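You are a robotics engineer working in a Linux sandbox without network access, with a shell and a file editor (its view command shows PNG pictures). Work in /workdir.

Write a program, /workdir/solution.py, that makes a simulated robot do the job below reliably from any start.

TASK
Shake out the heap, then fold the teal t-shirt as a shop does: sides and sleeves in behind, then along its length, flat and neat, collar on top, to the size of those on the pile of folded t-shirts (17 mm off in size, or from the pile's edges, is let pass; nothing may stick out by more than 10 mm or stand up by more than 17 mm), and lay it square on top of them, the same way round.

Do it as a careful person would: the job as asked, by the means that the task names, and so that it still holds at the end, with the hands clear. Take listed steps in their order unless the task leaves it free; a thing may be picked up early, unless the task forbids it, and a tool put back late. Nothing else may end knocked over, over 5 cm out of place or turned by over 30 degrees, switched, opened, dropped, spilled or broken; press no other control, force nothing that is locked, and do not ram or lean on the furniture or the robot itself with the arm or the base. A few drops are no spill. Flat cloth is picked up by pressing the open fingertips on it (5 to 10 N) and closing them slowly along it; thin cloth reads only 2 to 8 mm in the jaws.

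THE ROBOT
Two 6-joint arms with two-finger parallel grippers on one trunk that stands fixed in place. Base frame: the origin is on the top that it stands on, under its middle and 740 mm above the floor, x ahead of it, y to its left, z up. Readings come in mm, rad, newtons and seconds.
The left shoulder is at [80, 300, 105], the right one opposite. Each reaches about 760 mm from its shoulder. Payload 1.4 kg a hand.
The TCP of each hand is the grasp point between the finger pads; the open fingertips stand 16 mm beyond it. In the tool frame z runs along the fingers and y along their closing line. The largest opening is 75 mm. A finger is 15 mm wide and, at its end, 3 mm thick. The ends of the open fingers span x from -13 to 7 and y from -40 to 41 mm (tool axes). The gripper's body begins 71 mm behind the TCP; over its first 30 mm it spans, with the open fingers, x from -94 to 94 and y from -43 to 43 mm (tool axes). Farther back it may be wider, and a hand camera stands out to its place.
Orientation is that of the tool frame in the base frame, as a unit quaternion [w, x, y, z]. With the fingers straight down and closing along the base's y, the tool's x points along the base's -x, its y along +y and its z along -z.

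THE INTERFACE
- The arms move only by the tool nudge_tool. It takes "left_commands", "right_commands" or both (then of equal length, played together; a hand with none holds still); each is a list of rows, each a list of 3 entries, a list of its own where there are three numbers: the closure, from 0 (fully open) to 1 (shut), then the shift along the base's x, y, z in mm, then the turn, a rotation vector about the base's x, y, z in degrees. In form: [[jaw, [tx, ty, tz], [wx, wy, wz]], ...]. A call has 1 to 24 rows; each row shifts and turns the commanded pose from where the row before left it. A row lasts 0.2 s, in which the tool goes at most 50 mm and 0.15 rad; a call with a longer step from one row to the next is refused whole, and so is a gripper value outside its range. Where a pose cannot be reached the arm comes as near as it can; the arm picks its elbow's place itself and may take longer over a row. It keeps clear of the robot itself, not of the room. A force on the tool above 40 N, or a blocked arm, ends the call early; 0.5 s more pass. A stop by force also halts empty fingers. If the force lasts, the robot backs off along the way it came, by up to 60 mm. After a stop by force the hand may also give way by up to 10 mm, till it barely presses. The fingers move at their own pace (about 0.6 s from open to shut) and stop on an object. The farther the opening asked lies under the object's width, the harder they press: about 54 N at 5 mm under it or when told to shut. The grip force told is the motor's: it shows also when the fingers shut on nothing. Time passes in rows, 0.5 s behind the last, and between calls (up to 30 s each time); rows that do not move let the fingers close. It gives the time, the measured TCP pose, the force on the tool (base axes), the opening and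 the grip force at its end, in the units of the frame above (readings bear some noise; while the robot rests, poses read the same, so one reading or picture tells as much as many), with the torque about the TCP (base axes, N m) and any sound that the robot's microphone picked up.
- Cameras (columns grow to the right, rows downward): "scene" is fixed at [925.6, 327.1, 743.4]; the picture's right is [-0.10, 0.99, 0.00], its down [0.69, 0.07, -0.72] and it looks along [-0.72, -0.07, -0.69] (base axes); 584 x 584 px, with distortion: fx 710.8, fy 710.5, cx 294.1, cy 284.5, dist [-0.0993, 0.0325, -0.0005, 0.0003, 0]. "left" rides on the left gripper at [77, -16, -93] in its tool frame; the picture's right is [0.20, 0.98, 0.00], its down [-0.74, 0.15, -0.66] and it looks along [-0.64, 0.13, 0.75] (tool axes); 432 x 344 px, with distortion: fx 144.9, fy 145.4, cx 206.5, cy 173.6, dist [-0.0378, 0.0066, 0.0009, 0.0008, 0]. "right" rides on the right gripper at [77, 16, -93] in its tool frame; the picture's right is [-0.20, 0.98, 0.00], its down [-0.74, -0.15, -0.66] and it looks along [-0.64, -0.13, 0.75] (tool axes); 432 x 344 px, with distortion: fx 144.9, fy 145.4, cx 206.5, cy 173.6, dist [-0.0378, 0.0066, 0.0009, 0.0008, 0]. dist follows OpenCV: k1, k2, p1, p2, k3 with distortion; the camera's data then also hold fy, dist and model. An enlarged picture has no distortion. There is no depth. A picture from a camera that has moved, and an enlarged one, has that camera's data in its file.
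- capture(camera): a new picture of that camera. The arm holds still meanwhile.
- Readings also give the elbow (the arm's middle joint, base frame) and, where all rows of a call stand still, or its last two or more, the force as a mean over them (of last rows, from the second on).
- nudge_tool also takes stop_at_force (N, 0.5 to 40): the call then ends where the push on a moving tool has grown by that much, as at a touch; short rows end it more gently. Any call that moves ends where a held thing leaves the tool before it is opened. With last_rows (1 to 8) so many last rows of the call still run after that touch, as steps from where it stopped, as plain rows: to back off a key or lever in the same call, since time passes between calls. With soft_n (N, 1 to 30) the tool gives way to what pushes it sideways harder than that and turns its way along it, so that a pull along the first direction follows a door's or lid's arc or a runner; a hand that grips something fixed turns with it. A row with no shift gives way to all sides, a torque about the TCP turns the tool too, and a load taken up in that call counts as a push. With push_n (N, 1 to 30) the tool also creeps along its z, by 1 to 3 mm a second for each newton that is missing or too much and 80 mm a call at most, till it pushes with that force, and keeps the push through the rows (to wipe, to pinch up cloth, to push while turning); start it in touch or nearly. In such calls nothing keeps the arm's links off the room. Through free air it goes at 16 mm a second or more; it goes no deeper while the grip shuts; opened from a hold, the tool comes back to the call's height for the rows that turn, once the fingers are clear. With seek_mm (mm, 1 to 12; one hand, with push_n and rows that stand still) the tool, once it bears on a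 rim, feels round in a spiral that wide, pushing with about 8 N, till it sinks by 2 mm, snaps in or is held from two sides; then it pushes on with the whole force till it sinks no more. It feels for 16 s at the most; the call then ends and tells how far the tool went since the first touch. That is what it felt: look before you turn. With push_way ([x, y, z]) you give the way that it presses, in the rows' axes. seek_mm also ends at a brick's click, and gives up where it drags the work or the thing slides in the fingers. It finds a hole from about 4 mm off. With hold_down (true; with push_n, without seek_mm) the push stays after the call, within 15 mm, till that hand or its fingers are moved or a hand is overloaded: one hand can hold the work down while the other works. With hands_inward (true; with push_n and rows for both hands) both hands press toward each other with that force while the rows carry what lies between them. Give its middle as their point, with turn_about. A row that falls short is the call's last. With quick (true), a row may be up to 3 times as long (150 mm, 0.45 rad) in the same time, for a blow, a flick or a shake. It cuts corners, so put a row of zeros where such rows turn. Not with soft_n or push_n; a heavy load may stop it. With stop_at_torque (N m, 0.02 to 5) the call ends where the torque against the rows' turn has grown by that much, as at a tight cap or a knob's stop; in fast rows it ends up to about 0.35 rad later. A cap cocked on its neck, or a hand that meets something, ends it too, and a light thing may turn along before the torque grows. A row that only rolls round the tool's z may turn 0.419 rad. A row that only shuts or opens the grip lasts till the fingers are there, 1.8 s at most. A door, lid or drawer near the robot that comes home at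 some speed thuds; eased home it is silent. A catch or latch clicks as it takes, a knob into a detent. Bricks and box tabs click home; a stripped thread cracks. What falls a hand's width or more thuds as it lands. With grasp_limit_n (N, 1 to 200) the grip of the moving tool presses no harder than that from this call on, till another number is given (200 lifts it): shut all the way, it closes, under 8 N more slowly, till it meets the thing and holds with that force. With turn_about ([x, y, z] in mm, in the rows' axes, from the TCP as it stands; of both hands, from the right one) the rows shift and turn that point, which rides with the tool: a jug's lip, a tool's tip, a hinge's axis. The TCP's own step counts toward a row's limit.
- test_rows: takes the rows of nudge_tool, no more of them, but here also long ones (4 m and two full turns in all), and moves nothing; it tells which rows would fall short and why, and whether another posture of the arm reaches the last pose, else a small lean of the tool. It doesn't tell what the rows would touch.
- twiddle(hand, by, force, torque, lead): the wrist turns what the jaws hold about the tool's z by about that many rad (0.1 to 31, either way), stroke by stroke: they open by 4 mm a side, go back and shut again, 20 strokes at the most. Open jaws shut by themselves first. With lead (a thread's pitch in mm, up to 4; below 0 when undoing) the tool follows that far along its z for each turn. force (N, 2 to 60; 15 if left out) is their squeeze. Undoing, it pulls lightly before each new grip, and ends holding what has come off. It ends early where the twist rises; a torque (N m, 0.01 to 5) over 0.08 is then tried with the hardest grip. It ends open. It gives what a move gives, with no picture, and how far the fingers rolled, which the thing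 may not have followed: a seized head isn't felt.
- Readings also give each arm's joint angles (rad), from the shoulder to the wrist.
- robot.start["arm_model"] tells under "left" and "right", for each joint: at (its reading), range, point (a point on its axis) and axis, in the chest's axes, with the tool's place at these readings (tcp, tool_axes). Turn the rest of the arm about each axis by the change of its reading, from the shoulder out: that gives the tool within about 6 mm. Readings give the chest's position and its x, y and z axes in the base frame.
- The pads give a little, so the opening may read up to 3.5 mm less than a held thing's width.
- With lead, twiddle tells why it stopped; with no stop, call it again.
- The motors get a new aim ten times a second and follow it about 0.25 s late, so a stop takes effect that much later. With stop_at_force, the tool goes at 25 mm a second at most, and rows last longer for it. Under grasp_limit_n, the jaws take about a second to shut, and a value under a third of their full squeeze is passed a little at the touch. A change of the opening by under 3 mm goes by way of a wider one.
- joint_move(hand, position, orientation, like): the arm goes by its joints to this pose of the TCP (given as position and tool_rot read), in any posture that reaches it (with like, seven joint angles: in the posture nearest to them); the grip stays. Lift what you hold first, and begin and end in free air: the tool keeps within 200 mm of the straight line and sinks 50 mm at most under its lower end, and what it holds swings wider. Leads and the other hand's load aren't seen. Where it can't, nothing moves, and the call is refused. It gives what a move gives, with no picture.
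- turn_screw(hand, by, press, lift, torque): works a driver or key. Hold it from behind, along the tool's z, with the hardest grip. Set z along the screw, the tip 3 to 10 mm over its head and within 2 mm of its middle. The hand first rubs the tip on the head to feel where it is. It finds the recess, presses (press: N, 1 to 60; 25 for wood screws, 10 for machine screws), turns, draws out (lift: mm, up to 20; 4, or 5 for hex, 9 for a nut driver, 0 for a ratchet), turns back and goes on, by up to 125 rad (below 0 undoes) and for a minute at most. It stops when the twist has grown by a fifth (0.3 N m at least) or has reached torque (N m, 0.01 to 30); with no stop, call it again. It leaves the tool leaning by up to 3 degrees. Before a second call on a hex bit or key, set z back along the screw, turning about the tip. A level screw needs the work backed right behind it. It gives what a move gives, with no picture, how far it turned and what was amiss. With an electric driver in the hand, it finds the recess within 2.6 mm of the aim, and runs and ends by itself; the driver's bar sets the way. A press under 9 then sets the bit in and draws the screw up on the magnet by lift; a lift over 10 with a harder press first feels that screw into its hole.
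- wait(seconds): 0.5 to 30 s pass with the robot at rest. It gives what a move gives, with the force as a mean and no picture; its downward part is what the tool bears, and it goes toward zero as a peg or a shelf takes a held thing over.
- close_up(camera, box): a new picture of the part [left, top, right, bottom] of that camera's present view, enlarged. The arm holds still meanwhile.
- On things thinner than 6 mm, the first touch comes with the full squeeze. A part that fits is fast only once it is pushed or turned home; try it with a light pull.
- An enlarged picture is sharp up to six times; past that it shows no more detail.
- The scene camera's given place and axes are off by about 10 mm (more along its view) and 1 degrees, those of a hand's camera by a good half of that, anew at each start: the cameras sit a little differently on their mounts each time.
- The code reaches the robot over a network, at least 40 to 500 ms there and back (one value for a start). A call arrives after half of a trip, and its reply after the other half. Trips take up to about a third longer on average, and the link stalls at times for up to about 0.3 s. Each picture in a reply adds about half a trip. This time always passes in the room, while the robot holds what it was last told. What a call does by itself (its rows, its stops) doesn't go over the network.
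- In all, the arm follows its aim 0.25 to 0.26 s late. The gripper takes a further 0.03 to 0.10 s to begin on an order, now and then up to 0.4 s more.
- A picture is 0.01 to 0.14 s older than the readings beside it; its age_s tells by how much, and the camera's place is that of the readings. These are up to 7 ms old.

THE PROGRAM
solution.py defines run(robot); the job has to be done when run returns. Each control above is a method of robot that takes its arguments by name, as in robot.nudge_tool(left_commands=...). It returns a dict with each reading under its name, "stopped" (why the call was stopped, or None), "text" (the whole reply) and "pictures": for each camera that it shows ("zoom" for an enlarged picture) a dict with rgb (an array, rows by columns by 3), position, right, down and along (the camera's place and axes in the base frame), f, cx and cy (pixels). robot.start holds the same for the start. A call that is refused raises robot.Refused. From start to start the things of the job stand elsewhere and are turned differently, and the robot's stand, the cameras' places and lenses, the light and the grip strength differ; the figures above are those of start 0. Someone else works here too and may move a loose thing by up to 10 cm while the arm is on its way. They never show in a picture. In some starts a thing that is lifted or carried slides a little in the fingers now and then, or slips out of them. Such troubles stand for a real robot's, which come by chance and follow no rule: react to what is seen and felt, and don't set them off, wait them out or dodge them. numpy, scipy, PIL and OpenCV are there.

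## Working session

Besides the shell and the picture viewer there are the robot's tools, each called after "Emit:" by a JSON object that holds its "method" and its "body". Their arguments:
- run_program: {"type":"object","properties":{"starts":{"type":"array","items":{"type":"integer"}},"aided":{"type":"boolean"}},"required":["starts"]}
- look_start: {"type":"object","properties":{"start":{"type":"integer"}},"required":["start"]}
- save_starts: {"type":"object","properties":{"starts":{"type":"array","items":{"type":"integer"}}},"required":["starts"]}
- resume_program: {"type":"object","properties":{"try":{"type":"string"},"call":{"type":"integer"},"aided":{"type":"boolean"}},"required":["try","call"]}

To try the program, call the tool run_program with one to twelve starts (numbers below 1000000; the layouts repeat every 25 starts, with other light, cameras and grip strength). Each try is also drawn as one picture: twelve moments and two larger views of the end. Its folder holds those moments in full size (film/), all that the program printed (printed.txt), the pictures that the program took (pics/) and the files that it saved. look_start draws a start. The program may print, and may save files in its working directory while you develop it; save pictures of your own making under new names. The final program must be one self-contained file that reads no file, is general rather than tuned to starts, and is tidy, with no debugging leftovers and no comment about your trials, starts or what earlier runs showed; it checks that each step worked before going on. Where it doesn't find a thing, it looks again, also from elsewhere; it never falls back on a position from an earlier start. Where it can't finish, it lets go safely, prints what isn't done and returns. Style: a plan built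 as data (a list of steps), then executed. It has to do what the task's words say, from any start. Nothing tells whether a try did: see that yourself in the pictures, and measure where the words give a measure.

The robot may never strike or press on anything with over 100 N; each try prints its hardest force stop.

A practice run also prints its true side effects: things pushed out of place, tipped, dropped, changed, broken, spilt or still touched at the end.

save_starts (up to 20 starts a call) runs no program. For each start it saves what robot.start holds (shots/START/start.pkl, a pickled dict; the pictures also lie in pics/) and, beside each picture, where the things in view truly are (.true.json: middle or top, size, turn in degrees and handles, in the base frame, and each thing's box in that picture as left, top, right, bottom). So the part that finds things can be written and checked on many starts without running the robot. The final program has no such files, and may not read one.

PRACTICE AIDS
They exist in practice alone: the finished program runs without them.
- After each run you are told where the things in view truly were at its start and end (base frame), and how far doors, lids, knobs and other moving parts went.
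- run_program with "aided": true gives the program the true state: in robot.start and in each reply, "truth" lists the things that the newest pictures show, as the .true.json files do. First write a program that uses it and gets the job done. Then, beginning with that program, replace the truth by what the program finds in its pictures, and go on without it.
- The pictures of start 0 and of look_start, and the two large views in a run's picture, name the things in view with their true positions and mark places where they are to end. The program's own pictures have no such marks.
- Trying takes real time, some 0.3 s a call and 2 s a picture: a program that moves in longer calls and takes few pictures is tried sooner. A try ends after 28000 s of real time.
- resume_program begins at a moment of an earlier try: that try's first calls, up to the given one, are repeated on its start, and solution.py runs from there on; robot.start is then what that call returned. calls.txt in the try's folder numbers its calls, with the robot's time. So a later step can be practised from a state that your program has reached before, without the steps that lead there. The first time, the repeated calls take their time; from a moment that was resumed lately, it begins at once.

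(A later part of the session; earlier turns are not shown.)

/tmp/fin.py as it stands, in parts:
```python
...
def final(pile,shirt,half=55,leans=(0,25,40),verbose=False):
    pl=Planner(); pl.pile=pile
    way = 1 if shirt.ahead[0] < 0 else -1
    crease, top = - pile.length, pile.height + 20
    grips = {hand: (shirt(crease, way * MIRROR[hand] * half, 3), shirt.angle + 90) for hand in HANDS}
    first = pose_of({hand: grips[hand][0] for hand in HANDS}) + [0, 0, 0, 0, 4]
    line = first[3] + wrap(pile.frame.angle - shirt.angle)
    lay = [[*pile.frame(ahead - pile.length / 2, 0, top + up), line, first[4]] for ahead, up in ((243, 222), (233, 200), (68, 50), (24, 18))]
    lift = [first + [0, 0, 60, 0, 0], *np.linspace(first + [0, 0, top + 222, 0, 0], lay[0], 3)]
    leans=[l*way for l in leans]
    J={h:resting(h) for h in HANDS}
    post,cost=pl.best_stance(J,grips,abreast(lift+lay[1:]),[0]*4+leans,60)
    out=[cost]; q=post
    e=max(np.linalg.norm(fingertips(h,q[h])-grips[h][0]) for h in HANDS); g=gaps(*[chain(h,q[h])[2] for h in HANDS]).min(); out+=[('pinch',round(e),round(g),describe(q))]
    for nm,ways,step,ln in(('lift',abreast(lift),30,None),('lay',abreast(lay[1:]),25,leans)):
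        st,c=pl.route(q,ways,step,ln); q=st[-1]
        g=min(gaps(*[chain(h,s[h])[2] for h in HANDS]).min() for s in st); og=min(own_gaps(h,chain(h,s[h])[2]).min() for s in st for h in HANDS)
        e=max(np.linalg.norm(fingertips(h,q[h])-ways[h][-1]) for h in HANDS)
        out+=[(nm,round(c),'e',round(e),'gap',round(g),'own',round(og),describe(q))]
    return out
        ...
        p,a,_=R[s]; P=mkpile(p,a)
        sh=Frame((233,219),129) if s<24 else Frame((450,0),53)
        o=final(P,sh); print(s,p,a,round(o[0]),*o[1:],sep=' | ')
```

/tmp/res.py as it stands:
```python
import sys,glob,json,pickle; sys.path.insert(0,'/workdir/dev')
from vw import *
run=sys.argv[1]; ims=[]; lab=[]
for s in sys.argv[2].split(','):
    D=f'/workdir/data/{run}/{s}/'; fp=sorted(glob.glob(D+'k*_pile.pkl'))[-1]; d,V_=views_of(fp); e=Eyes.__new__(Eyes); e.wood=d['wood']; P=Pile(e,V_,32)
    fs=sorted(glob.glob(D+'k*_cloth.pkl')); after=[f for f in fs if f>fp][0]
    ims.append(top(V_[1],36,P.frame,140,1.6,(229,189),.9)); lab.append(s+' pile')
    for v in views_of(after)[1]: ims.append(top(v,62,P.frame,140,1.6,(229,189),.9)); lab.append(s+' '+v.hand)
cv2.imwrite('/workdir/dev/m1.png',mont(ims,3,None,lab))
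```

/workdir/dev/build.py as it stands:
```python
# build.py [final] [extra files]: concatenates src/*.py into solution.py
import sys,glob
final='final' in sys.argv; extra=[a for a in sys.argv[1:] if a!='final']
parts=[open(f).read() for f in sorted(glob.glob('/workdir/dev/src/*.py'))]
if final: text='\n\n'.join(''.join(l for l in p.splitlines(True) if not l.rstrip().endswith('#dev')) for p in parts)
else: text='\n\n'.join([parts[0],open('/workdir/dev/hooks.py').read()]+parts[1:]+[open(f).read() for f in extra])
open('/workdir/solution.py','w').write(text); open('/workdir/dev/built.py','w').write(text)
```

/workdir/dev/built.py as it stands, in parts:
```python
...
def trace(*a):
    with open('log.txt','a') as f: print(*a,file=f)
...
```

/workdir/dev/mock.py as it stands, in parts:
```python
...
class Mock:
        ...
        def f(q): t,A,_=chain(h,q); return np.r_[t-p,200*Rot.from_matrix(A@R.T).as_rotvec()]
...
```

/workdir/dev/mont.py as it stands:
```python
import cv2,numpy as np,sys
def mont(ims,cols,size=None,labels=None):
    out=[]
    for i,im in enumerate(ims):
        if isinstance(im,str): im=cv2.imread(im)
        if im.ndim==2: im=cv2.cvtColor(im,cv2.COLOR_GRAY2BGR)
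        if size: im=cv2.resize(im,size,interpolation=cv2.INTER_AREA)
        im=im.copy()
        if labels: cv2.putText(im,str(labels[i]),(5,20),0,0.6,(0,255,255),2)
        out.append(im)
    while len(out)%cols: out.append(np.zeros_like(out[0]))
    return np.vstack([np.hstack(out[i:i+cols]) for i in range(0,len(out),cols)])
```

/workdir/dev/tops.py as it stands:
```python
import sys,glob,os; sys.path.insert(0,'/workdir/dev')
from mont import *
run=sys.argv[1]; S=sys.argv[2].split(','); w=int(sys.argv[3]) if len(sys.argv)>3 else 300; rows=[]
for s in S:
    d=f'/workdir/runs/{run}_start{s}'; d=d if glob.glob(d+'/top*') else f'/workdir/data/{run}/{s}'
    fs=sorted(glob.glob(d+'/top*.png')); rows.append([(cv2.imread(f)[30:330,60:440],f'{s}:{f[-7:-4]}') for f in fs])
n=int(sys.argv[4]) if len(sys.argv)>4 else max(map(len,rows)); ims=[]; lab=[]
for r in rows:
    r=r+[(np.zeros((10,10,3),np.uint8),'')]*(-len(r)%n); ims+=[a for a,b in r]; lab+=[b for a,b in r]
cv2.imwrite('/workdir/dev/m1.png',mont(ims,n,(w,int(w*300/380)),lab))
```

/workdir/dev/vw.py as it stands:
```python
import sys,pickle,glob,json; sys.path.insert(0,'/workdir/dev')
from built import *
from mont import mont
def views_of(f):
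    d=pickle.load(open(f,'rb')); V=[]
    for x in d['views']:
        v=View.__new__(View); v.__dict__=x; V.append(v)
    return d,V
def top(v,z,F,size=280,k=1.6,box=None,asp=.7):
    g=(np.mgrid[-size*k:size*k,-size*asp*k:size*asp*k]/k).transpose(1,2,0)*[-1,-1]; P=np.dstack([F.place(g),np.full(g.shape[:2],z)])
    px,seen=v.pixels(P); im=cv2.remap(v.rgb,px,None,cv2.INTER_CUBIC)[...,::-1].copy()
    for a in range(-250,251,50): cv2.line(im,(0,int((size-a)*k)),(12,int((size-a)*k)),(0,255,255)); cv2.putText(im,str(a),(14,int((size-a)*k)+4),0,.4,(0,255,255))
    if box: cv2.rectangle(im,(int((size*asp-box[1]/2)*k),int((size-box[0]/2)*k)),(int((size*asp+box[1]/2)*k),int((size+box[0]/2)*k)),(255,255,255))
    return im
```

```bash
cd /workdir/dev; cat > x_var.py <<'E'
_S=[1,3,4,6,7,8,10,12,17,20,21,24]; _i=_S.index(_START) if _START in _S else _START
V.update(hem_grip=_i%2,collar=(-10,-7)[_i//2%2],hem=(-3,-7,-5)[_i%3],slack=(14,30)[_i//4%2],crease=-6,half=(58,66)[_i//6%2])
_run=run
def run(robot):
    trace('VARIANT',V)
    try: _run(robot)
    except Exception:
        import traceback; trace('CRASH',traceback.format_exc())
    trace('END min',round((_time.time()-_T0)/60))
E
python build.py x_var.py; (python mock.py s; grep -E "OP|place|stance|TROUBLE|CRASH|RESULT|Error" /tmp/mock_start8/log.txt | cut -c1-200; python tops.py x 8 300 2>/dev/null; python - <<'E'
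import sys,glob; sys.path.insert(0,'/workdir/dev')
from mont import *
fs=sorted(glob.glob('/tmp/mock_start8/top*.png')); cv2.imwrite('/workdir/dev/m1.png',mont([cv2.imread(f) for f in fs],4,None,[f[-7:-4] for f in fs]))
E
)
```

```text
string the heap out
shake it out by two corners
lay it flat from its hem
fold the first side in behind
fold the second side in behind
fold it along its length onto the pile
The teal shirt lies folded on the pile.
mock ok 42 s, robot 288 s, least gap 15
OP string the heap out min 0
  place 550,350 70 cost 37
  stance 123 ['l yaw -80 tilt 30 lean -0']
OP shake it out by two corners min 0
  place 210,-190 200 cost 118
  stance 57 ['l yaw -110 tilt 0 lean 0', 'r yaw 69 tilt 5 lean -0']
OP lay it flat from its hem min 0
  place 550,30 30 cost 221
  stance 73 ['l yaw -70 tilt 26 lean -0', 'r yaw 110 tilt -15 lean 0']
OP fold the first side in behind min 0
  place 330,-220 -141 cost 173
  stance 179 ['r yaw 30 tilt 5 lean 0', 'l yaw -142 tilt -8 lean 0']
OP fold the second side in behind min 0
  stance 3 ['r yaw -52 tilt 30 lean -0', 'l yaw -52 tilt 5 lean -0']
OP fold it along its length onto the pile min 1
  stance 1430 ['l yaw -164 tilt -9 lean 6', 'r yaw 40 tilt 53 lean -0']
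RESULT back,right,front,left -1,5,-1,2 pile 219 175 32
```

View /workdir/dev/m1.png

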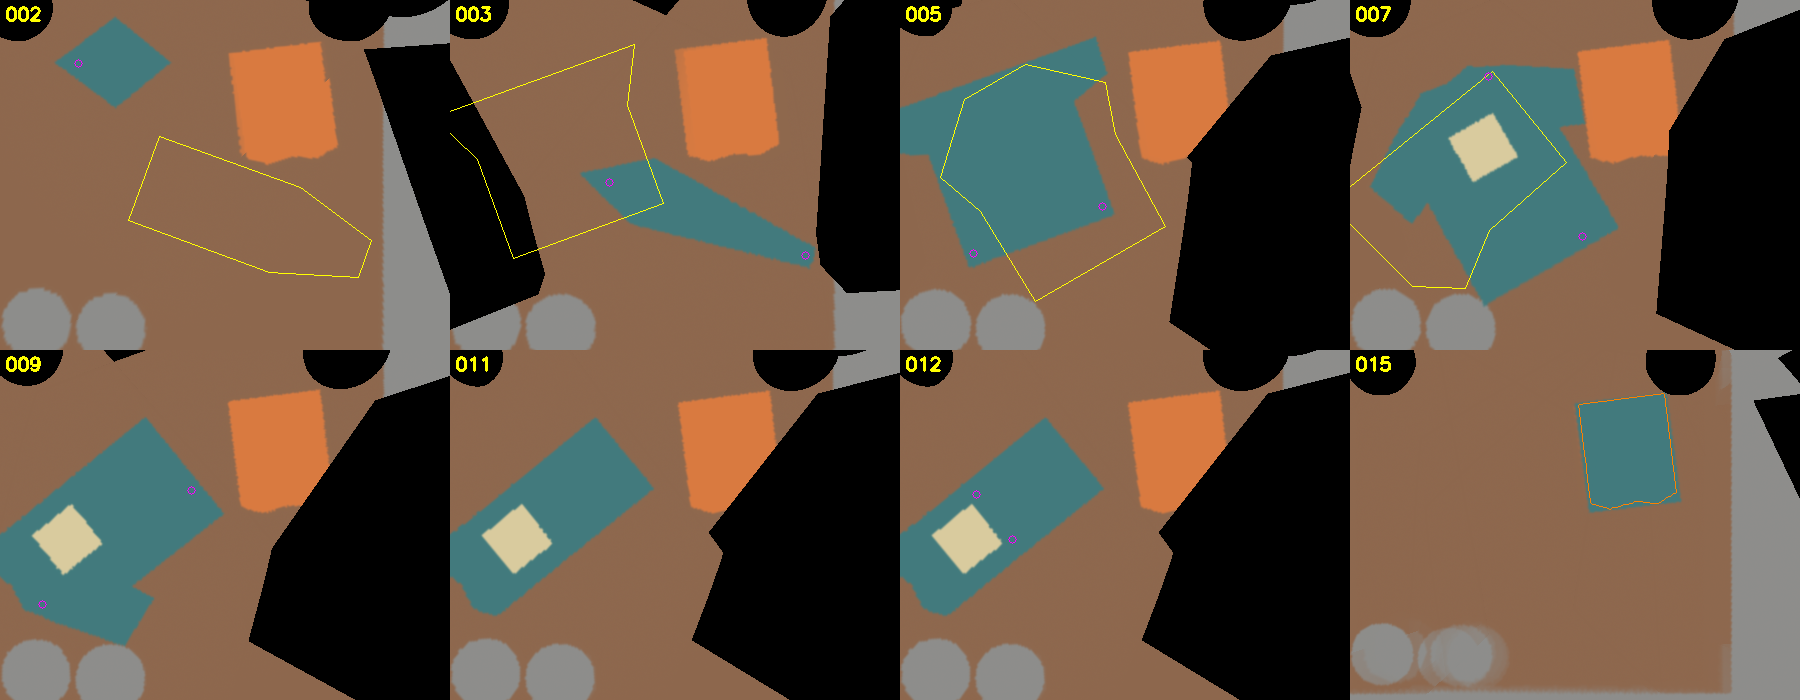

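```bash
cd /workdir/dev; sed -i 's/((243, 222), (233, 200), (68, 50), (24, 18))/((246, 222), (236, 200), (77, 50), (33, 18))/; s/half=55/half=62/; s/Frame((233,219),129)/Frame((224,220),133)/' /tmp/fin.py; python /tmp/fin.py | sed "s/'//g; s/yaw //g; s/tilt //g; s/lean //g" | cut -c1-250
```

```text
0 | [248.0, -123.0] | 127.0 | 74 | (pinch, 0, 30, [l 44 -28 -0, r 43 21 -0]) | (lift, 45, e, 0, gap, 30, own, 33, [l 40 -24 -26, r 39 27 20]) | (lay, 30, e, 0, gap, 29, own, 29, [l 45 -30 -9, r 30 13 7])
1 | [254.0, -185.0] | 125.0 | 93 | (pinch, 0, 30, [l 44 -28 -0, r 43 21 -0]) | (lift, 46, e, 0, gap, 30, own, 79, [l 38 -24 -25, r 37 32 22]) | (lay, 114, e, 1, gap, 29, own, 25, [l 60 -43 1, r 23 3 -29])
2 | [259.0, -157.0] | 113.0 | 97 | (pinch, 0, 30, [l 44 -28 -0, r 43 21 -0]) | (lift, 50, e, 0, gap, 30, own, 64, [l 27 -22 -33, r 25 25 21]) | (lay, 67, e, 1, gap, 24, own, 26, [l 46 -40 -15, r 8 8 5])
3 | [255.0, -192.0] | 132.0 | 95 | (pinch, 0, 30, [l 44 -28 -0, r 43 21 -0]) | (lift, 45, e, 1, gap, 30, own, 87, [l 42 -26 -21, r 47 38 18]) | (lay, 140, e, 0, gap, 28, own, 25, [l 49 -28 -15, r 42 27 -3])
4 | [257.0, -171.0] | 150.0 | 135 | (pinch, 0, 30, [l 44 -28 -0, r 43 21 -0]) | (lift, 89, e, 9, gap, 30, own, 57, [l 54 -26 -14, r 69 40 2]) | (lay, 152, e, 0, gap, 40, own, 30, [l 59 -30 3, r 69 44 18])
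5 | [270.0, -171.0] | 146.0 | 75 | (pinch, 0, 30, [l 44 -28 -0, r 43 21 -0]) | (lift, 51, e, 4, gap, 30, own, 63, [l 57 -26 -15, r 63 40 4]) | (lay, 27, e, 0, gap, 46, own, 31, [l 61 -27 -1, r 63 45 26])
6 | [267.0, -187.0] | 140.0 | 88 | (pinch, 0, 30, [l 44 -28 -0, r 43 21 -0]) | (lift, 54, e, 4, gap, 30, own, 65, [l 52 -25 -17, r 60 40 6]) | (lay, 46, e, 0, gap, 32, own, 30, [l 57 -27 -8, r 61 47 26])
7 | [211.0, -103.0] | 147.0 | 66 | (pinch, 0, 30, [l 44 -28 -0, r 43 21 -0]) | (lift, 41, e, 0, gap, 30, own, 30, [l 55 -27 -16, r 58 30 23]) | (lay, 18, e, 0, gap, 33, own, 28, [l 58 -29 12, r 57 31 30])
8 | [278.0, -161.0] | 134.0 | 74 | (pinch, 0, 30, [l 44 -28 -0, r 43 21 -0]) | (lift, 43, e, 0, gap, 30, own, 81, [l 47 -25 -22, r 46 34 16]) | (lay, 23, e, 0, gap, 39, own, 30, [l 52 -25 -12, r 44 36 28])
9 | [204.0, -88.0] | 145.0 | 67 | (pinch, 0, 30, [l 44 -28 -0, r 43 21 -0]) | (lift, 49, e, 1, gap, 30, own, 26, [l 56 -26 -19, r 61 41 46]) | (lay, 12, e, 0, gap, 30, own, 29, [l 58 -26 13, r 59 33 32])
10 | [256.0, -133.0] | 143.0 | 66 | (pinch, 0, 30, [l 44 -28 -0, r 43 21 -0]) | (lift, 42, e, 0, gap, 30, own, 64, [l 55 -25 -17, r 55 34 15]) | (lay, 11, e, 0, gap, 45, own, 30, [l 59 -25 3, r 53 36 26])
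11 | [262.0, -156.0] | 129.0 | 78 | (pinch, 0, 30, [l 44 -28 -0, r 43 21 -0]) | (lift, 44, e, 0, gap, 30, own, 65, [l 42 -24 -24, r 41 31 19]) | (lay, 35, e, 0, gap, 29, own, 28, [l 47 -24 -12, r 39 31 28])
12 | [208.0, -90.0] | 138.0 | 69 | (pinch, 0, 30, [l 44 -28 -0, r 43 21 -0]) | (lift, 52, e, 1, gap, 30, own, 26, [l 50 -25 -23, r 36 25 56]) | (lay, 19, e, 0, gap, 30, own, 29, [l 53 -27 8, r 36 13 21])
13 | [253.0, -120.0] | 163.0 | 74 | (pinch, 0, 30, [l 44 -28 -0, r 43 21 -0]) | (lift, 52, e, 3, gap, 30, own, 60, [l 53 -28 -13, r 74 40 1]) | (lay, 8, e, 0, gap, 61, own, 36, [l 56 -37 9, r 72 43 27])
14 | [250.0, -169.0] | 150.0 | 143 | (pinch, 0, 30, [l 44 -28 -0, r 43 21 -0]) | (lift, 88, e, 9, gap, 30, own, 58, [l 53 -27 -14, r 71 40 3]) | (lay, 176, e, 0, gap, 38, own, 29, [l 58 -30 3, r 72 47 25])
15 | [222.0, -110.0] | 111.0 | 90 | (pinch, 0, 30, [l 44 -28 -0, r 43 21 -0]) | (lift, 56, e, 0, gap, 30, own, 29, [l 25 -21 -35, r 30 23 27]) | (lay, 52, e, 0, gap, 28, own, 28, [l 28 -32 -16, r 7 17 2])
16 | [219.0, -107.0] | 128.0 | 78 | (pinch, 0, 30, [l 44 -28 -0, r 43 21 -0]) | (lift, 49, e, 1, gap, 30, own, 28, [l 41 -24 -26, r 28 16 34]) | (lay, 29, e, 0, gap, 29, own, 29, [l 47 -31 2, r 13 10 11])
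17 | [242.0, -122.0] | 105.0 | 95 | (pinch, 0, 30, [l 44 -28 -0, r 43 21 -0]) | (lift, 57, e, 0, gap, 30, own, 29, [l 19 -19 -38, r 23 22 27]) | (lay, 67, e, 0, gap, 28, own, 28, [l 27 -32 -24, r 7 19 -6])
18 | [226.0, -106.0] | 135.0 | 67 | (pinch, 0, 30, [l 44 -28 -0, r 43 21 -0]) | (lift, 45, e, 0, gap, 30, own, 28, [l 48 -25 -23, r 41 22 31]) | (lay, 18, e, 0, gap, 30, own, 29, [l 51 -26 3, r 38 17 19])
19 | [258.0, -188.0] | 146.0 | 181 | (pinch, 0, 30, [l 44 -28 -0, r 43 21 -0]) | (lift, 113, e, 10, gap, 30, own, 55, [l 54 -27 -14, r 68 40 3]) | (lay, 277, e, 0, gap, 32, own, 28, [l 60 -29 -2, r 68 46 22])
20 | [255.0, -186.0] | 135.0 | 94 | (pinch, 0, 30, [l 44 -28 -0, r 43 21 -0]) | (lift, 46, e, 1, gap, 30, own, 82, [l 47 -25 -19, r 52 39 14]) | (lay, 148, e, 0, gap, 30, own, 25, [l 53 -26 -10, r 47 29 -3])
21 | [211.0, -88.0] | 137.0 | 68 | (pinch, 0, 30, [l 44 -28 -0, r 43 21 -0]) | (lift, 52, e, 1, gap, 30, own, 26, [l 50 -25 -24, r 32 18 54]) | (lay, 18, e, 0, gap, 30, own, 29, [l 54 -26 8, r 28 13 15])
22 | [245.0, -135.0] | 122.0 | 90 | (pinch, 0, 30, [l 44 -28 -0, r 43 21 -0]) | (lift, 47, e, 0, gap, 30, own, 37, [l 35 -23 -28, r 34 26 21]) | (lay, 48, e, 1, gap, 25, own, 25, [l 43 -34 -13, r 14 12 2])
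23 | [251.0, -115.0] | 167.0 | 91 | (pinch, 0, 30, [l 44 -28 -0, r 43 21 -0]) | (lift, 64, e, 5, gap, 30, own, 56, [l 51 -29 -12, r 76 40 -0]) | (lay, 18, e, 0, gap, 62, own, 38, [l 54 -40 9, r 74 43 32])
24 | [244.0, 195.0] | 7.0 | 85 | (pinch, 0, 30, [l -37 33 0, r -37 -18 -0]) | (lift, 40, e, 0, gap, 30, own, 106, [l -80 28 25, r -67 -19 36]) | (lay, 38, e, 1, gap, 32, own, 27, [l -62 9 -27, r -42 2 51])
```

Emit:
{"method": "run_program", "body": {"starts": [1,3,4,6,7,8,10,12,17,20,21,24], "aided": true}}

```text
start 1: the program ran to its end; ended at 353 s after 169 calls; force stops 0; side effects: none; picture: runs/052_start1/film.png
truly, at the start (base frame, mm): teal t-shirt middle [472.0, 137.0, 32.0], its own corners (two of the hem, then the upper outer ends) [[531.0, 84.0, 1.0], [474.0, 129.0, 1.0], [507.0, 241.0, 1.0], [457.0, 44.0, 1.0]], the middle of its top edge [429.0, 212.0, 5.0], 21% lying open; folded orange t-shirt middle [254.0, -185.0, 31.0], turned 35.0 degrees; folded blue t-shirt middle [249.0, -176.0, 10.0], turned 33.0 degrees; lid middle [212.0, 622.0, 126.0], turned 45.0 degrees; pickle crock middle [212.0, 622.0, 61.0], turned 45.0 degrees; stone mortar middle [99.0, 523.0, 45.0], turned 45.0 degrees
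truly, at the end (base frame, mm): teal t-shirt middle [264.0, -202.0, 55.0], its own corners (two of the hem, then the upper outer ends) [[184.0, -165.0, 49.0], [305.0, -79.0, 48.0], [216.0, -173.0, 62.0], [261.0, -166.0, 57.0]], the middle of its top edge [199.0, -110.0, 43.0], 30% lying open; folded orange t-shirt middle [254.0, -185.0, 31.0], turned 35.0 degrees; folded blue t-shirt middle [249.0, -176.0, 10.0], turned 33.0 degrees
string the heap out
shake it out by two corners
lay it flat from its hem
fold the first side in behind
fold the second side in behind
fold it along its length onto the pile
The teal shirt lies folded on the pile.

start 3: the program ran to its end; ended at 488 s after 266 calls; force stops 0; side effects: none; picture: runs/052_start3/film.png
truly, at the start (base frame, mm): teal t-shirt middle [490.0, 146.0, 32.0], its own corners (two of the hem, then the upper outer ends) [[430.0, 198.0, 1.0], [488.0, 154.0, 1.0], [455.0, 42.0, 1.0], [505.0, 239.0, 1.0]], the middle of its top edge [533.0, 71.0, 5.0], 20% lying open; folded orange t-shirt middle [255.0, -192.0, 31.0], turned 42.0 degrees; folded blue t-shirt middle [248.0, -185.0, 10.0], turned 39.0 degrees
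truly, at the end (base frame, mm): teal t-shirt middle [262.0, -202.0, 56.0], its own corners (two of the hem, then the upper outer ends) [[179.0, -180.0, 43.0], [256.0, -86.0, 49.0], [234.0, -172.0, 57.0], [250.0, -169.0, 56.0]], the middle of its top edge [193.0, -108.0, 43.0], 28% lying open; folded orange t-shirt middle [255.0, -192.0, 31.0], turned 42.0 degrees; folded blue t-shirt middle [248.0, -185.0, 10.0], turned 39.0 degrees
string the heap out
string the heap out
shake it out by two corners
string the heap out
shake it out by two corners
shake it out by two corners
lay it flat from its hem
fold the first side in behind
fold the second side in behind
fold it along its length onto the pile
The teal shirt lies folded on the pile.

start 4: the program ran to its end; ended at 423 s after 212 calls; force stops 0; side effects: none; picture: runs/052_start4/film.png
truly, at the start (base frame, mm): teal t-shirt middle [490.0, 146.0, 32.0], its own corners (two of the hem, then the upper outer ends) [[430.0, 198.0, 1.0], [488.0, 154.0, 1.0], [455.0, 42.0, 1.0], [505.0, 239.0, 1.0]], the middle of its top edge [533.0, 71.0, 5.0], 20% lying open; folded orange t-shirt middle [257.0, -171.0, 31.0], turned 60.0 degrees; folded blue t-shirt middle [242.0, -173.0, 10.0], turned 58.0 degrees; stone mortar middle [99.0, 523.0, 45.0], turned 45.0 degrees
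truly, at the end (base frame, mm): teal t-shirt middle [313.0, 250.0, 11.0], its own corners (two of the hem, then the upper outer ends) [[155.0, 56.0, 3.0], [268.0, 99.0, 22.0], [431.0, 397.0, 3.0], [453.0, 141.0, 1.0]], the middle of its top edge [398.0, 386.0, 2.0], 49% lying open; folded orange t-shirt middle [257.0, -171.0, 31.0], turned 60.0 degrees; folded blue t-shirt middle [242.0, -173.0, 10.0], turned 58.0 degrees
string the heap out
shake it out by two corners
string the heap out
shake it out by two corners
string the heap out
shake it out by two corners
string the heap out
shake it out by two corners
Not done: the teal shirt is not neatly folded on the pile.

start 6: the program ran to its end; ended at 313 s after 171 calls; force stops 0; side effects: none; picture: runs/052_start6/film.png
truly, at the start (base frame, mm): teal t-shirt middle [490.0, 146.0, 32.0], its own corners (two of the hem, then the upper outer ends) [[430.0, 198.0, 1.0], [488.0, 154.0, 1.0], [455.0, 42.0, 1.0], [505.0, 239.0, 1.0]], the middle of its top edge [533.0, 71.0, 5.0], 20% lying open; folded orange t-shirt middle [267.0, -187.0, 31.0], turned 50.0 degrees; folded blue t-shirt middle [253.0, -184.0, 10.0], turned 47.0 degrees; lid middle [212.0, 622.0, 126.0], turned 45.0 degrees; pickle crock middle [212.0, 622.0, 61.0], turned 45.0 degrees; stone mortar middle [99.0, 523.0, 45.0], turned 45.0 degrees
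truly, at the end (base frame, mm): teal t-shirt middle [275.0, -195.0, 55.0], its own corners (two of the hem, then the upper outer ends) [[180.0, -188.0, 47.0], [265.0, -96.0, 55.0], [233.0, -152.0, 57.0], [241.0, -176.0, 50.0]], the middle of its top edge [175.0, -126.0, 43.0], 30% lying open; folded orange t-shirt middle [267.0, -187.0, 31.0], turned 50.0 degrees; folded blue t-shirt middle [253.0, -184.0, 10.0], turned 47.0 degrees
string the heap out
shake it out by two corners
lay it flat from its hem
fold the first side in behind
fold the second side in behind
fold it along its length onto the pile
The teal shirt lies folded on the pile.

start 7: the program ran to its end; ended at 381 s after 193 calls; force stops 0; side effects: none; picture: runs/052_start7/film.png
truly, at the start (base frame, mm): teal t-shirt middle [472.0, 137.0, 32.0], its own corners (two of the hem, then the upper outer ends) [[531.0, 84.0, 1.0], [474.0, 129.0, 1.0], [507.0, 241.0, 1.0], [457.0, 44.0, 1.0]], the middle of its top edge [429.0, 212.0, 5.0], 21% lying open; folded orange t-shirt middle [211.0, -103.0, 31.0], turned 57.0 degrees; folded blue t-shirt middle [195.0, -104.0, 10.0], turned 54.0 degrees; pickle crock middle [212.0, 622.0, 61.0], turned 45.0 degrees; stone mortar middle [99.0, 523.0, 45.0], turned 45.0 degrees
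truly, at the end (base frame, mm): teal t-shirt middle [217.0, -105.0, 58.0], its own corners (two of the hem, then the upper outer ends) [[121.0, -93.0, 43.0], [179.0, -30.0, 48.0], [201.0, -27.0, 54.0], [179.0, -67.0, 53.0]], the middle of its top edge [114.0, -57.0, 43.0], 28% lying open; folded orange t-shirt middle [211.0, -103.0, 31.0], turned 57.0 degrees; folded blue t-shirt middle [195.0, -104.0, 10.0], turned 54.0 degrees
string the heap out
shake it out by two corners
shake it out by two corners
lay it flat from its hem
fold the first side in behind
fold the second side in behind
fold it along its length onto the pile
The teal shirt lies folded on the pile.

start 8: the program ran to its end; ended at 415 s after 197 calls; force stops 0; side effects: none; picture: runs/052_start8/film.png
truly, at the start (base frame, mm): teal t-shirt middle [490.0, 146.0, 32.0], its own corners (two of the hem, then the upper outer ends) [[430.0, 198.0, 1.0], [488.0, 154.0, 1.0], [455.0, 42.0, 1.0], [505.0, 239.0, 1.0]], the middle of its top edge [533.0, 71.0, 5.0], 20% lying open; folded orange t-shirt middle [278.0, -161.0, 31.0], turned 44.0 degrees; folded blue t-shirt middle [270.0, -155.0, 10.0], turned 42.0 degrees; lid middle [212.0, 622.0, 126.0], turned 45.0 degrees; pickle crock middle [212.0, 622.0, 61.0], turned 45.0 degrees; stone mortar middle [99.0, 523.0, 45.0], turned 45.0 degrees
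truly, at the end (base frame, mm): teal t-shirt middle [287.0, -166.0, 57.0], its own corners (two of the hem, then the upper outer ends) [[178.0, -141.0, 46.0], [301.0, -73.0, 51.0], [262.0, -129.0, 47.0], [242.0, -140.0, 47.0]], the middle of its top edge [214.0, -76.0, 43.0], 29% lying open; folded orange t-shirt middle [278.0, -161.0, 31.0], turned 44.0 degrees; folded blue t-shirt middle [270.0, -155.0, 10.0], turned 42.0 degrees
string the heap out
shake it out by two corners
shake it out by two corners
lay it flat from its hem
fold the first side in behind
fold the second side in behind
fold it along its length onto the pile
The teal shirt lies folded on the pile.

start 10: the program ran to its end; ended at 380 s after 174 calls; force stops 0; side effects: none; picture: runs/052_start10/film.png
truly, at the start (base frame, mm): teal t-shirt middle [490.0, 146.0, 32.0], its own corners (two of the hem, then the upper outer ends) [[430.0, 198.0, 1.0], [488.0, 154.0, 1.0], [455.0, 42.0, 1.0], [505.0, 239.0, 1.0]], the middle of its top edge [533.0, 71.0, 5.0], 20% lying open; folded orange t-shirt middle [256.0, -133.0, 31.0], turned 53.0 degrees; folded blue t-shirt middle [240.0, -133.0, 10.0], turned 51.0 degrees; pickle crock middle [212.0, 622.0, 61.0], turned 45.0 degrees; stone mortar middle [99.0, 523.0, 45.0], turned 45.0 degrees
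truly, at the end (base frame, mm): teal t-shirt middle [265.0, 234.0, 11.0], its own corners (two of the hem, then the upper outer ends) [[301.0, 339.0, 3.0], [337.0, 481.0, 20.0], [447.0, 178.0, 7.0], [183.0, 53.0, 2.0]], the middle of its top edge [220.0, 88.0, 2.0], 47% lying open; folded orange t-shirt middle [256.0, -133.0, 31.0], turned 53.0 degrees; folded blue t-shirt middle [240.0, -133.0, 10.0], turned 51.0 degrees
string the heap out
shake it out by two corners
string the heap out
string the heap out
string the heap out
shake it out by two corners
Not done: the teal shirt is not neatly folded on the pile.

start 12: the program ran to its end; ended at 469 s after 232 calls; force stops 0; side effects: none; picture: runs/052_start12/film.png
truly, at the start (base frame, mm): teal t-shirt middle [490.0, 146.0, 32.0], its own corners (two of the hem, then the upper outer ends) [[430.0, 198.0, 1.0], [488.0, 154.0, 1.0], [455.0, 42.0, 1.0], [505.0, 239.0, 1.0]], the middle of its top edge [533.0, 71.0, 5.0], 20% lying open; folded orange t-shirt middle [208.0, -90.0, 31.0], turned 48.0 degrees; folded blue t-shirt middle [195.0, -86.0, 10.0], turned 46.0 degrees; lid middle [212.0, 622.0, 126.0], turned 45.0 degrees; pickle crock middle [212.0, 622.0, 61.0], turned 45.0 degrees; stone mortar middle [99.0, 523.0, 45.0], turned 45.0 degrees
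truly, at the end (base frame, mm): teal t-shirt middle [439.0, 166.0, 9.0], its own corners (two of the hem, then the upper outer ends) [[535.0, -23.0, 11.0], [609.0, 159.0, 13.0], [386.0, 299.0, 13.0], [253.0, 96.0, 4.0]], the middle of its top edge [329.0, 281.0, 2.0], 69% lying open; folded orange t-shirt middle [208.0, -90.0, 31.0], turned 48.0 degrees; folded blue t-shirt middle [195.0, -86.0, 10.0], turned 46.0 degrees
string the heap out
shake it out by two corners
string the heap out
string the heap out
shake it out by two corners
lay it flat from its hem
trouble: stopped in row 7 (right hand): the arm was blocked; the commanded pose is now the measured one
lay it flat from its hem
trouble: stopped in row 7 (right hand): the arm was blocked; the commanded pose is now the measured one
lay it flat from its hem
Not done: the teal shirt is not neatly folded on the pile.

start 17: the program ran to its end; ended at 314 s after 170 calls; force stops 0; side effects: none; picture: runs/052_start17/film.png
truly, at the start (base frame, mm): teal t-shirt middle [490.0, 146.0, 32.0], its own corners (two of the hem, then the upper outer ends) [[430.0, 198.0, 1.0], [488.0, 154.0, 1.0], [455.0, 42.0, 1.0], [505.0, 239.0, 1.0]], the middle of its top edge [533.0, 71.0, 5.0], 20% lying open; folded orange t-shirt middle [242.0, -122.0, 31.0], turned 15.0 degrees; folded blue t-shirt middle [233.0, -118.0, 10.0], turned 12.0 degrees; stone mortar middle [99.0, 523.0, 45.0], turned 45.0 degrees
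truly, at the end (base frame, mm): teal t-shirt middle [251.0, -142.0, 56.0], its own corners (two of the hem, then the upper outer ends) [[176.0, -71.0, 51.0], [313.0, -59.0, 47.0], [225.0, -89.0, 64.0], [241.0, -98.0, 53.0]], the middle of its top edge [225.0, -32.0, 43.0], 30% lying open; folded orange t-shirt middle [242.0, -122.0, 31.0], turned 15.0 degrees; folded blue t-shirt middle [233.0, -118.0, 10.0], turned 12.0 degrees
string the heap out
shake it out by two corners
lay it flat from its hem
fold the first side in behind
fold the second side in behind
fold it along its length onto the pile
The teal shirt lies folded on the pile.

start 20: the program ran to its end; ended at 386 s after 191 calls; force stops 0; side effects: none; picture: runs/052_start20/film.png
truly, at the start (base frame, mm): teal t-shirt middle [472.0, 137.0, 32.0], its own corners (two of the hem, then the upper outer ends) [[531.0, 84.0, 1.0], [474.0, 129.0, 1.0], [507.0, 241.0, 1.0], [457.0, 44.0, 1.0]], the middle of its top edge [429.0, 212.0, 5.0], 21% lying open; folded orange t-shirt middle [255.0, -186.0, 31.0], turned 45.0 degrees; folded blue t-shirt middle [246.0, -181.0, 10.0], turned 42.0 degrees; lid middle [212.0, 622.0, 126.0], turned 45.0 degrees; pickle crock middle [212.0, 622.0, 61.0], turned 45.0 degrees; stone mortar middle [99.0, 523.0, 45.0], turned 45.0 degrees
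truly, at the end (base frame, mm): teal t-shirt middle [262.0, -197.0, 57.0], its own corners (two of the hem, then the upper outer ends) [[180.0, -162.0, 47.0], [253.0, -109.0, 45.0], [276.0, -136.0, 61.0], [226.0, -139.0, 47.0]], the middle of its top edge [165.0, -121.0, 43.0], 29% lying open; folded orange t-shirt middle [255.0, -186.0, 31.0], turned 45.0 degrees; folded blue t-shirt middle [246.0, -181.0, 10.0], turned 42.0 degrees
string the heap out
shake it out by two corners
shake it out by two corners
lay it flat from its hem
fold the first side in behind
fold the second side in behind
fold it along its length onto the pile
The teal shirt lies folded on the pile.

start 21: the program ran to its end; ended at 445 s after 204 calls; force stops 0; side effects: none; picture: runs/052_start21/film.png
truly, at the start (base frame, mm): teal t-shirt middle [472.0, 137.0, 32.0], its own corners (two of the hem, then the upper outer ends) [[531.0, 84.0, 1.0], [474.0, 129.0, 1.0], [507.0, 241.0, 1.0], [457.0, 44.0, 1.0]], the middle of its top edge [429.0, 212.0, 5.0], 21% lying open; folded orange t-shirt middle [211.0, -88.0, 31.0], turned 47.0 degrees; folded blue t-shirt middle [201.0, -84.0, 10.0], turned 44.0 degrees; lid middle [212.0, 622.0, 126.0], turned 45.0 degrees; pickle crock middle [212.0, 622.0, 61.0], turned 45.0 degrees; stone mortar middle [99.0, 523.0, 45.0], turned 45.0 degrees
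truly, at the end (base frame, mm): teal t-shirt middle [217.0, -91.0, 56.0], its own corners (two of the hem, then the upper outer ends) [[123.0, -55.0, 53.0], [220.0, 15.0, 47.0], [183.0, -38.0, 59.0], [183.0, -59.0, 54.0]], the middle of its top edge [133.0, -16.0, 43.0], 30% lying open; folded orange t-shirt middle [211.0, -88.0, 31.0], turned 47.0 degrees; folded blue t-shirt middle [201.0, -84.0, 10.0], turned 44.0 degrees
string the heap out
shake it out by two corners
shake it out by two corners
lay it flat from its hem
fold the first side in behind
fold the second side in behind
fold it along its length onto the pile
The teal shirt lies folded on the pile.

start 24: the program ran to its end; ended at 454 s after 224 calls; force stops 1, the hardest at 40 N; side effects: none; picture: runs/052_start24/film.png
truly, at the start (base frame, mm): teal t-shirt middle [163.0, -131.0, 32.0], its own corners (two of the hem, then the upper outer ends) [[84.0, -135.0, 1.0], [156.0, -126.0, 1.0], [212.0, -229.0, 1.0], [108.0, -54.0, 1.0]], the middle of its top edge [247.0, -153.0, 5.0], 21% lying open; folded orange t-shirt middle [244.0, 195.0, 31.0], turned -83.0 degrees; folded blue t-shirt middle [256.0, 205.0, 10.0], turned -86.0 degrees; lid middle [690.0, -290.0, 126.0], turned -90.0 degrees; pickle crock middle [690.0, -290.0, 61.0], turned -90.0 degrees; stone mortar middle [700.0, -140.0, 45.0], turned -90.0 degrees
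truly, at the end (base frame, mm): teal t-shirt middle [237.0, 204.0, 56.0], its own corners (two of the hem, then the upper outer ends) [[253.0, 342.0, 2.0], [326.0, 162.0, 43.0], [282.0, 215.0, 57.0], [258.0, 223.0, 56.0]], the middle of its top edge [351.0, 209.0, 43.0], 32% lying open; folded orange t-shirt middle [244.0, 195.0, 31.0], turned -83.0 degrees; folded blue t-shirt middle [256.0, 205.0, 10.0], turned -86.0 degrees
string the heap out
shake it out by two corners
lay it flat from its hem
fold the first side in behind
fold the second side in behind
trouble: stopped in row 2 (right hand): the force on the tool passed its limit at 40 N (the readings are from after the stop); the commanded pose is now the measured one
fold the second side in behind
fold it along its length onto the pile
trouble: an arm fell short
Not done: the teal shirt is not neatly folded on the pile.
```

```bash
cd /workdir/dev; cat > /tmp/cp.sh <<'E'
#!/bin/bash
for d in /workdir/runs/$1_start*; do s=${d##*start}; mkdir -p /workdir/data/$1/$s; cp $d/*.pkl $d/log.txt $d/top*.png $d/gl*.jpg $d/calls.txt /workdir/data/$1/$s/ 2>/dev/null; [ -n "$2" ] && cp -r $d/pics /workdir/data/$1/$s/; done; df -h /workdir | tail -1
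E
chmod +x /tmp/cp.sh; /tmp/cp.sh 052 p; for s in 1 3 6 7 8 17 20 21 24; do grep -hE "VARIANT|RESULT" /workdir/data/052/$s/log.txt | tr '\n' ' ' | sed "s/^/$s /"; grep SEEN /workdir/data/052/$s/log.txt | tail -1 | awk '{print $NF}'; done
sed -i 's/ims.append(top(V_\[1\],36,P.frame,140,1.6,(229,189),.9)); lab.append(s+. pile.)//; s/mont(ims,3,/mont(ims,4,/; s/Pile(e,V_,32)/Pile(e,V_)/; s/top(v,62,P.frame,140,1.6,(229,189),.9)/top(v,P.height+28,P.frame,145,1.5,(229,189),.95)/' /tmp/res.py; python /tmp/res.py 052 1,3,6,7,8,17,20,21
```

```text
/dev/vda        252G  5.2G   76G   7% /
1 VARIANT {'hem_grip': 0, 'collar': -10, 'hem': -3, 'slack': 14, 'crease': -6, 'half': 58} RESULT back,right,front,left 14,24,-4,17 pile 221 179 28 76.0)
3 VARIANT {'hem_grip': 1, 'collar': -10, 'hem': -7, 'slack': 14, 'crease': -6, 'half': 58} RESULT back,right,front,left 7,16,7,7 pile 221 179 28 84.0)
6 VARIANT {'hem_grip': 1, 'collar': -7, 'hem': -3, 'slack': 14, 'crease': -6, 'half': 58} RESULT back,right,front,left 6,22,15,7 pile 223 181 24 76.0)
7 VARIANT {'hem_grip': 0, 'collar': -10, 'hem': -7, 'slack': 30, 'crease': -6, 'half': 58} RESULT back,right,front,left 2,26,6,10 pile 220 177 34 81.0)
8 VARIANT {'hem_grip': 1, 'collar': -10, 'hem': -5, 'slack': 30, 'crease': -6, 'half': 58} RESULT back,right,front,left 8,26,11,7 pile 220 176 22 80.0)
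17 VARIANT {'hem_grip': 0, 'collar': -10, 'hem': -5, 'slack': 14, 'crease': -6, 'half': 66} RESULT back,right,front,left 16,31,-4,9 pile 222 177 22 77.0)
20 VARIANT {'hem_grip': 1, 'collar': -10, 'hem': -3, 'slack': 14, 'crease': -6, 'half': 66} RESULT back,right,front,left 4,12,15,15 pile 218 176 34 87.0)
21 VARIANT {'hem_grip': 0, 'collar': -7, 'hem': -7, 'slack': 14, 'crease': -6, 'half': 66} RESULT back,right,front,left 2,26,8,18 pile 219 177 30 83.0)
24 VARIANT {'hem_grip': 1, 'collar': -7, 'hem': -5, 'slack': 14, 'crease': -6, 'half': 66} RESULT back,right,front,left 4,2,22,58 pile 213 173 44 85.0)
```

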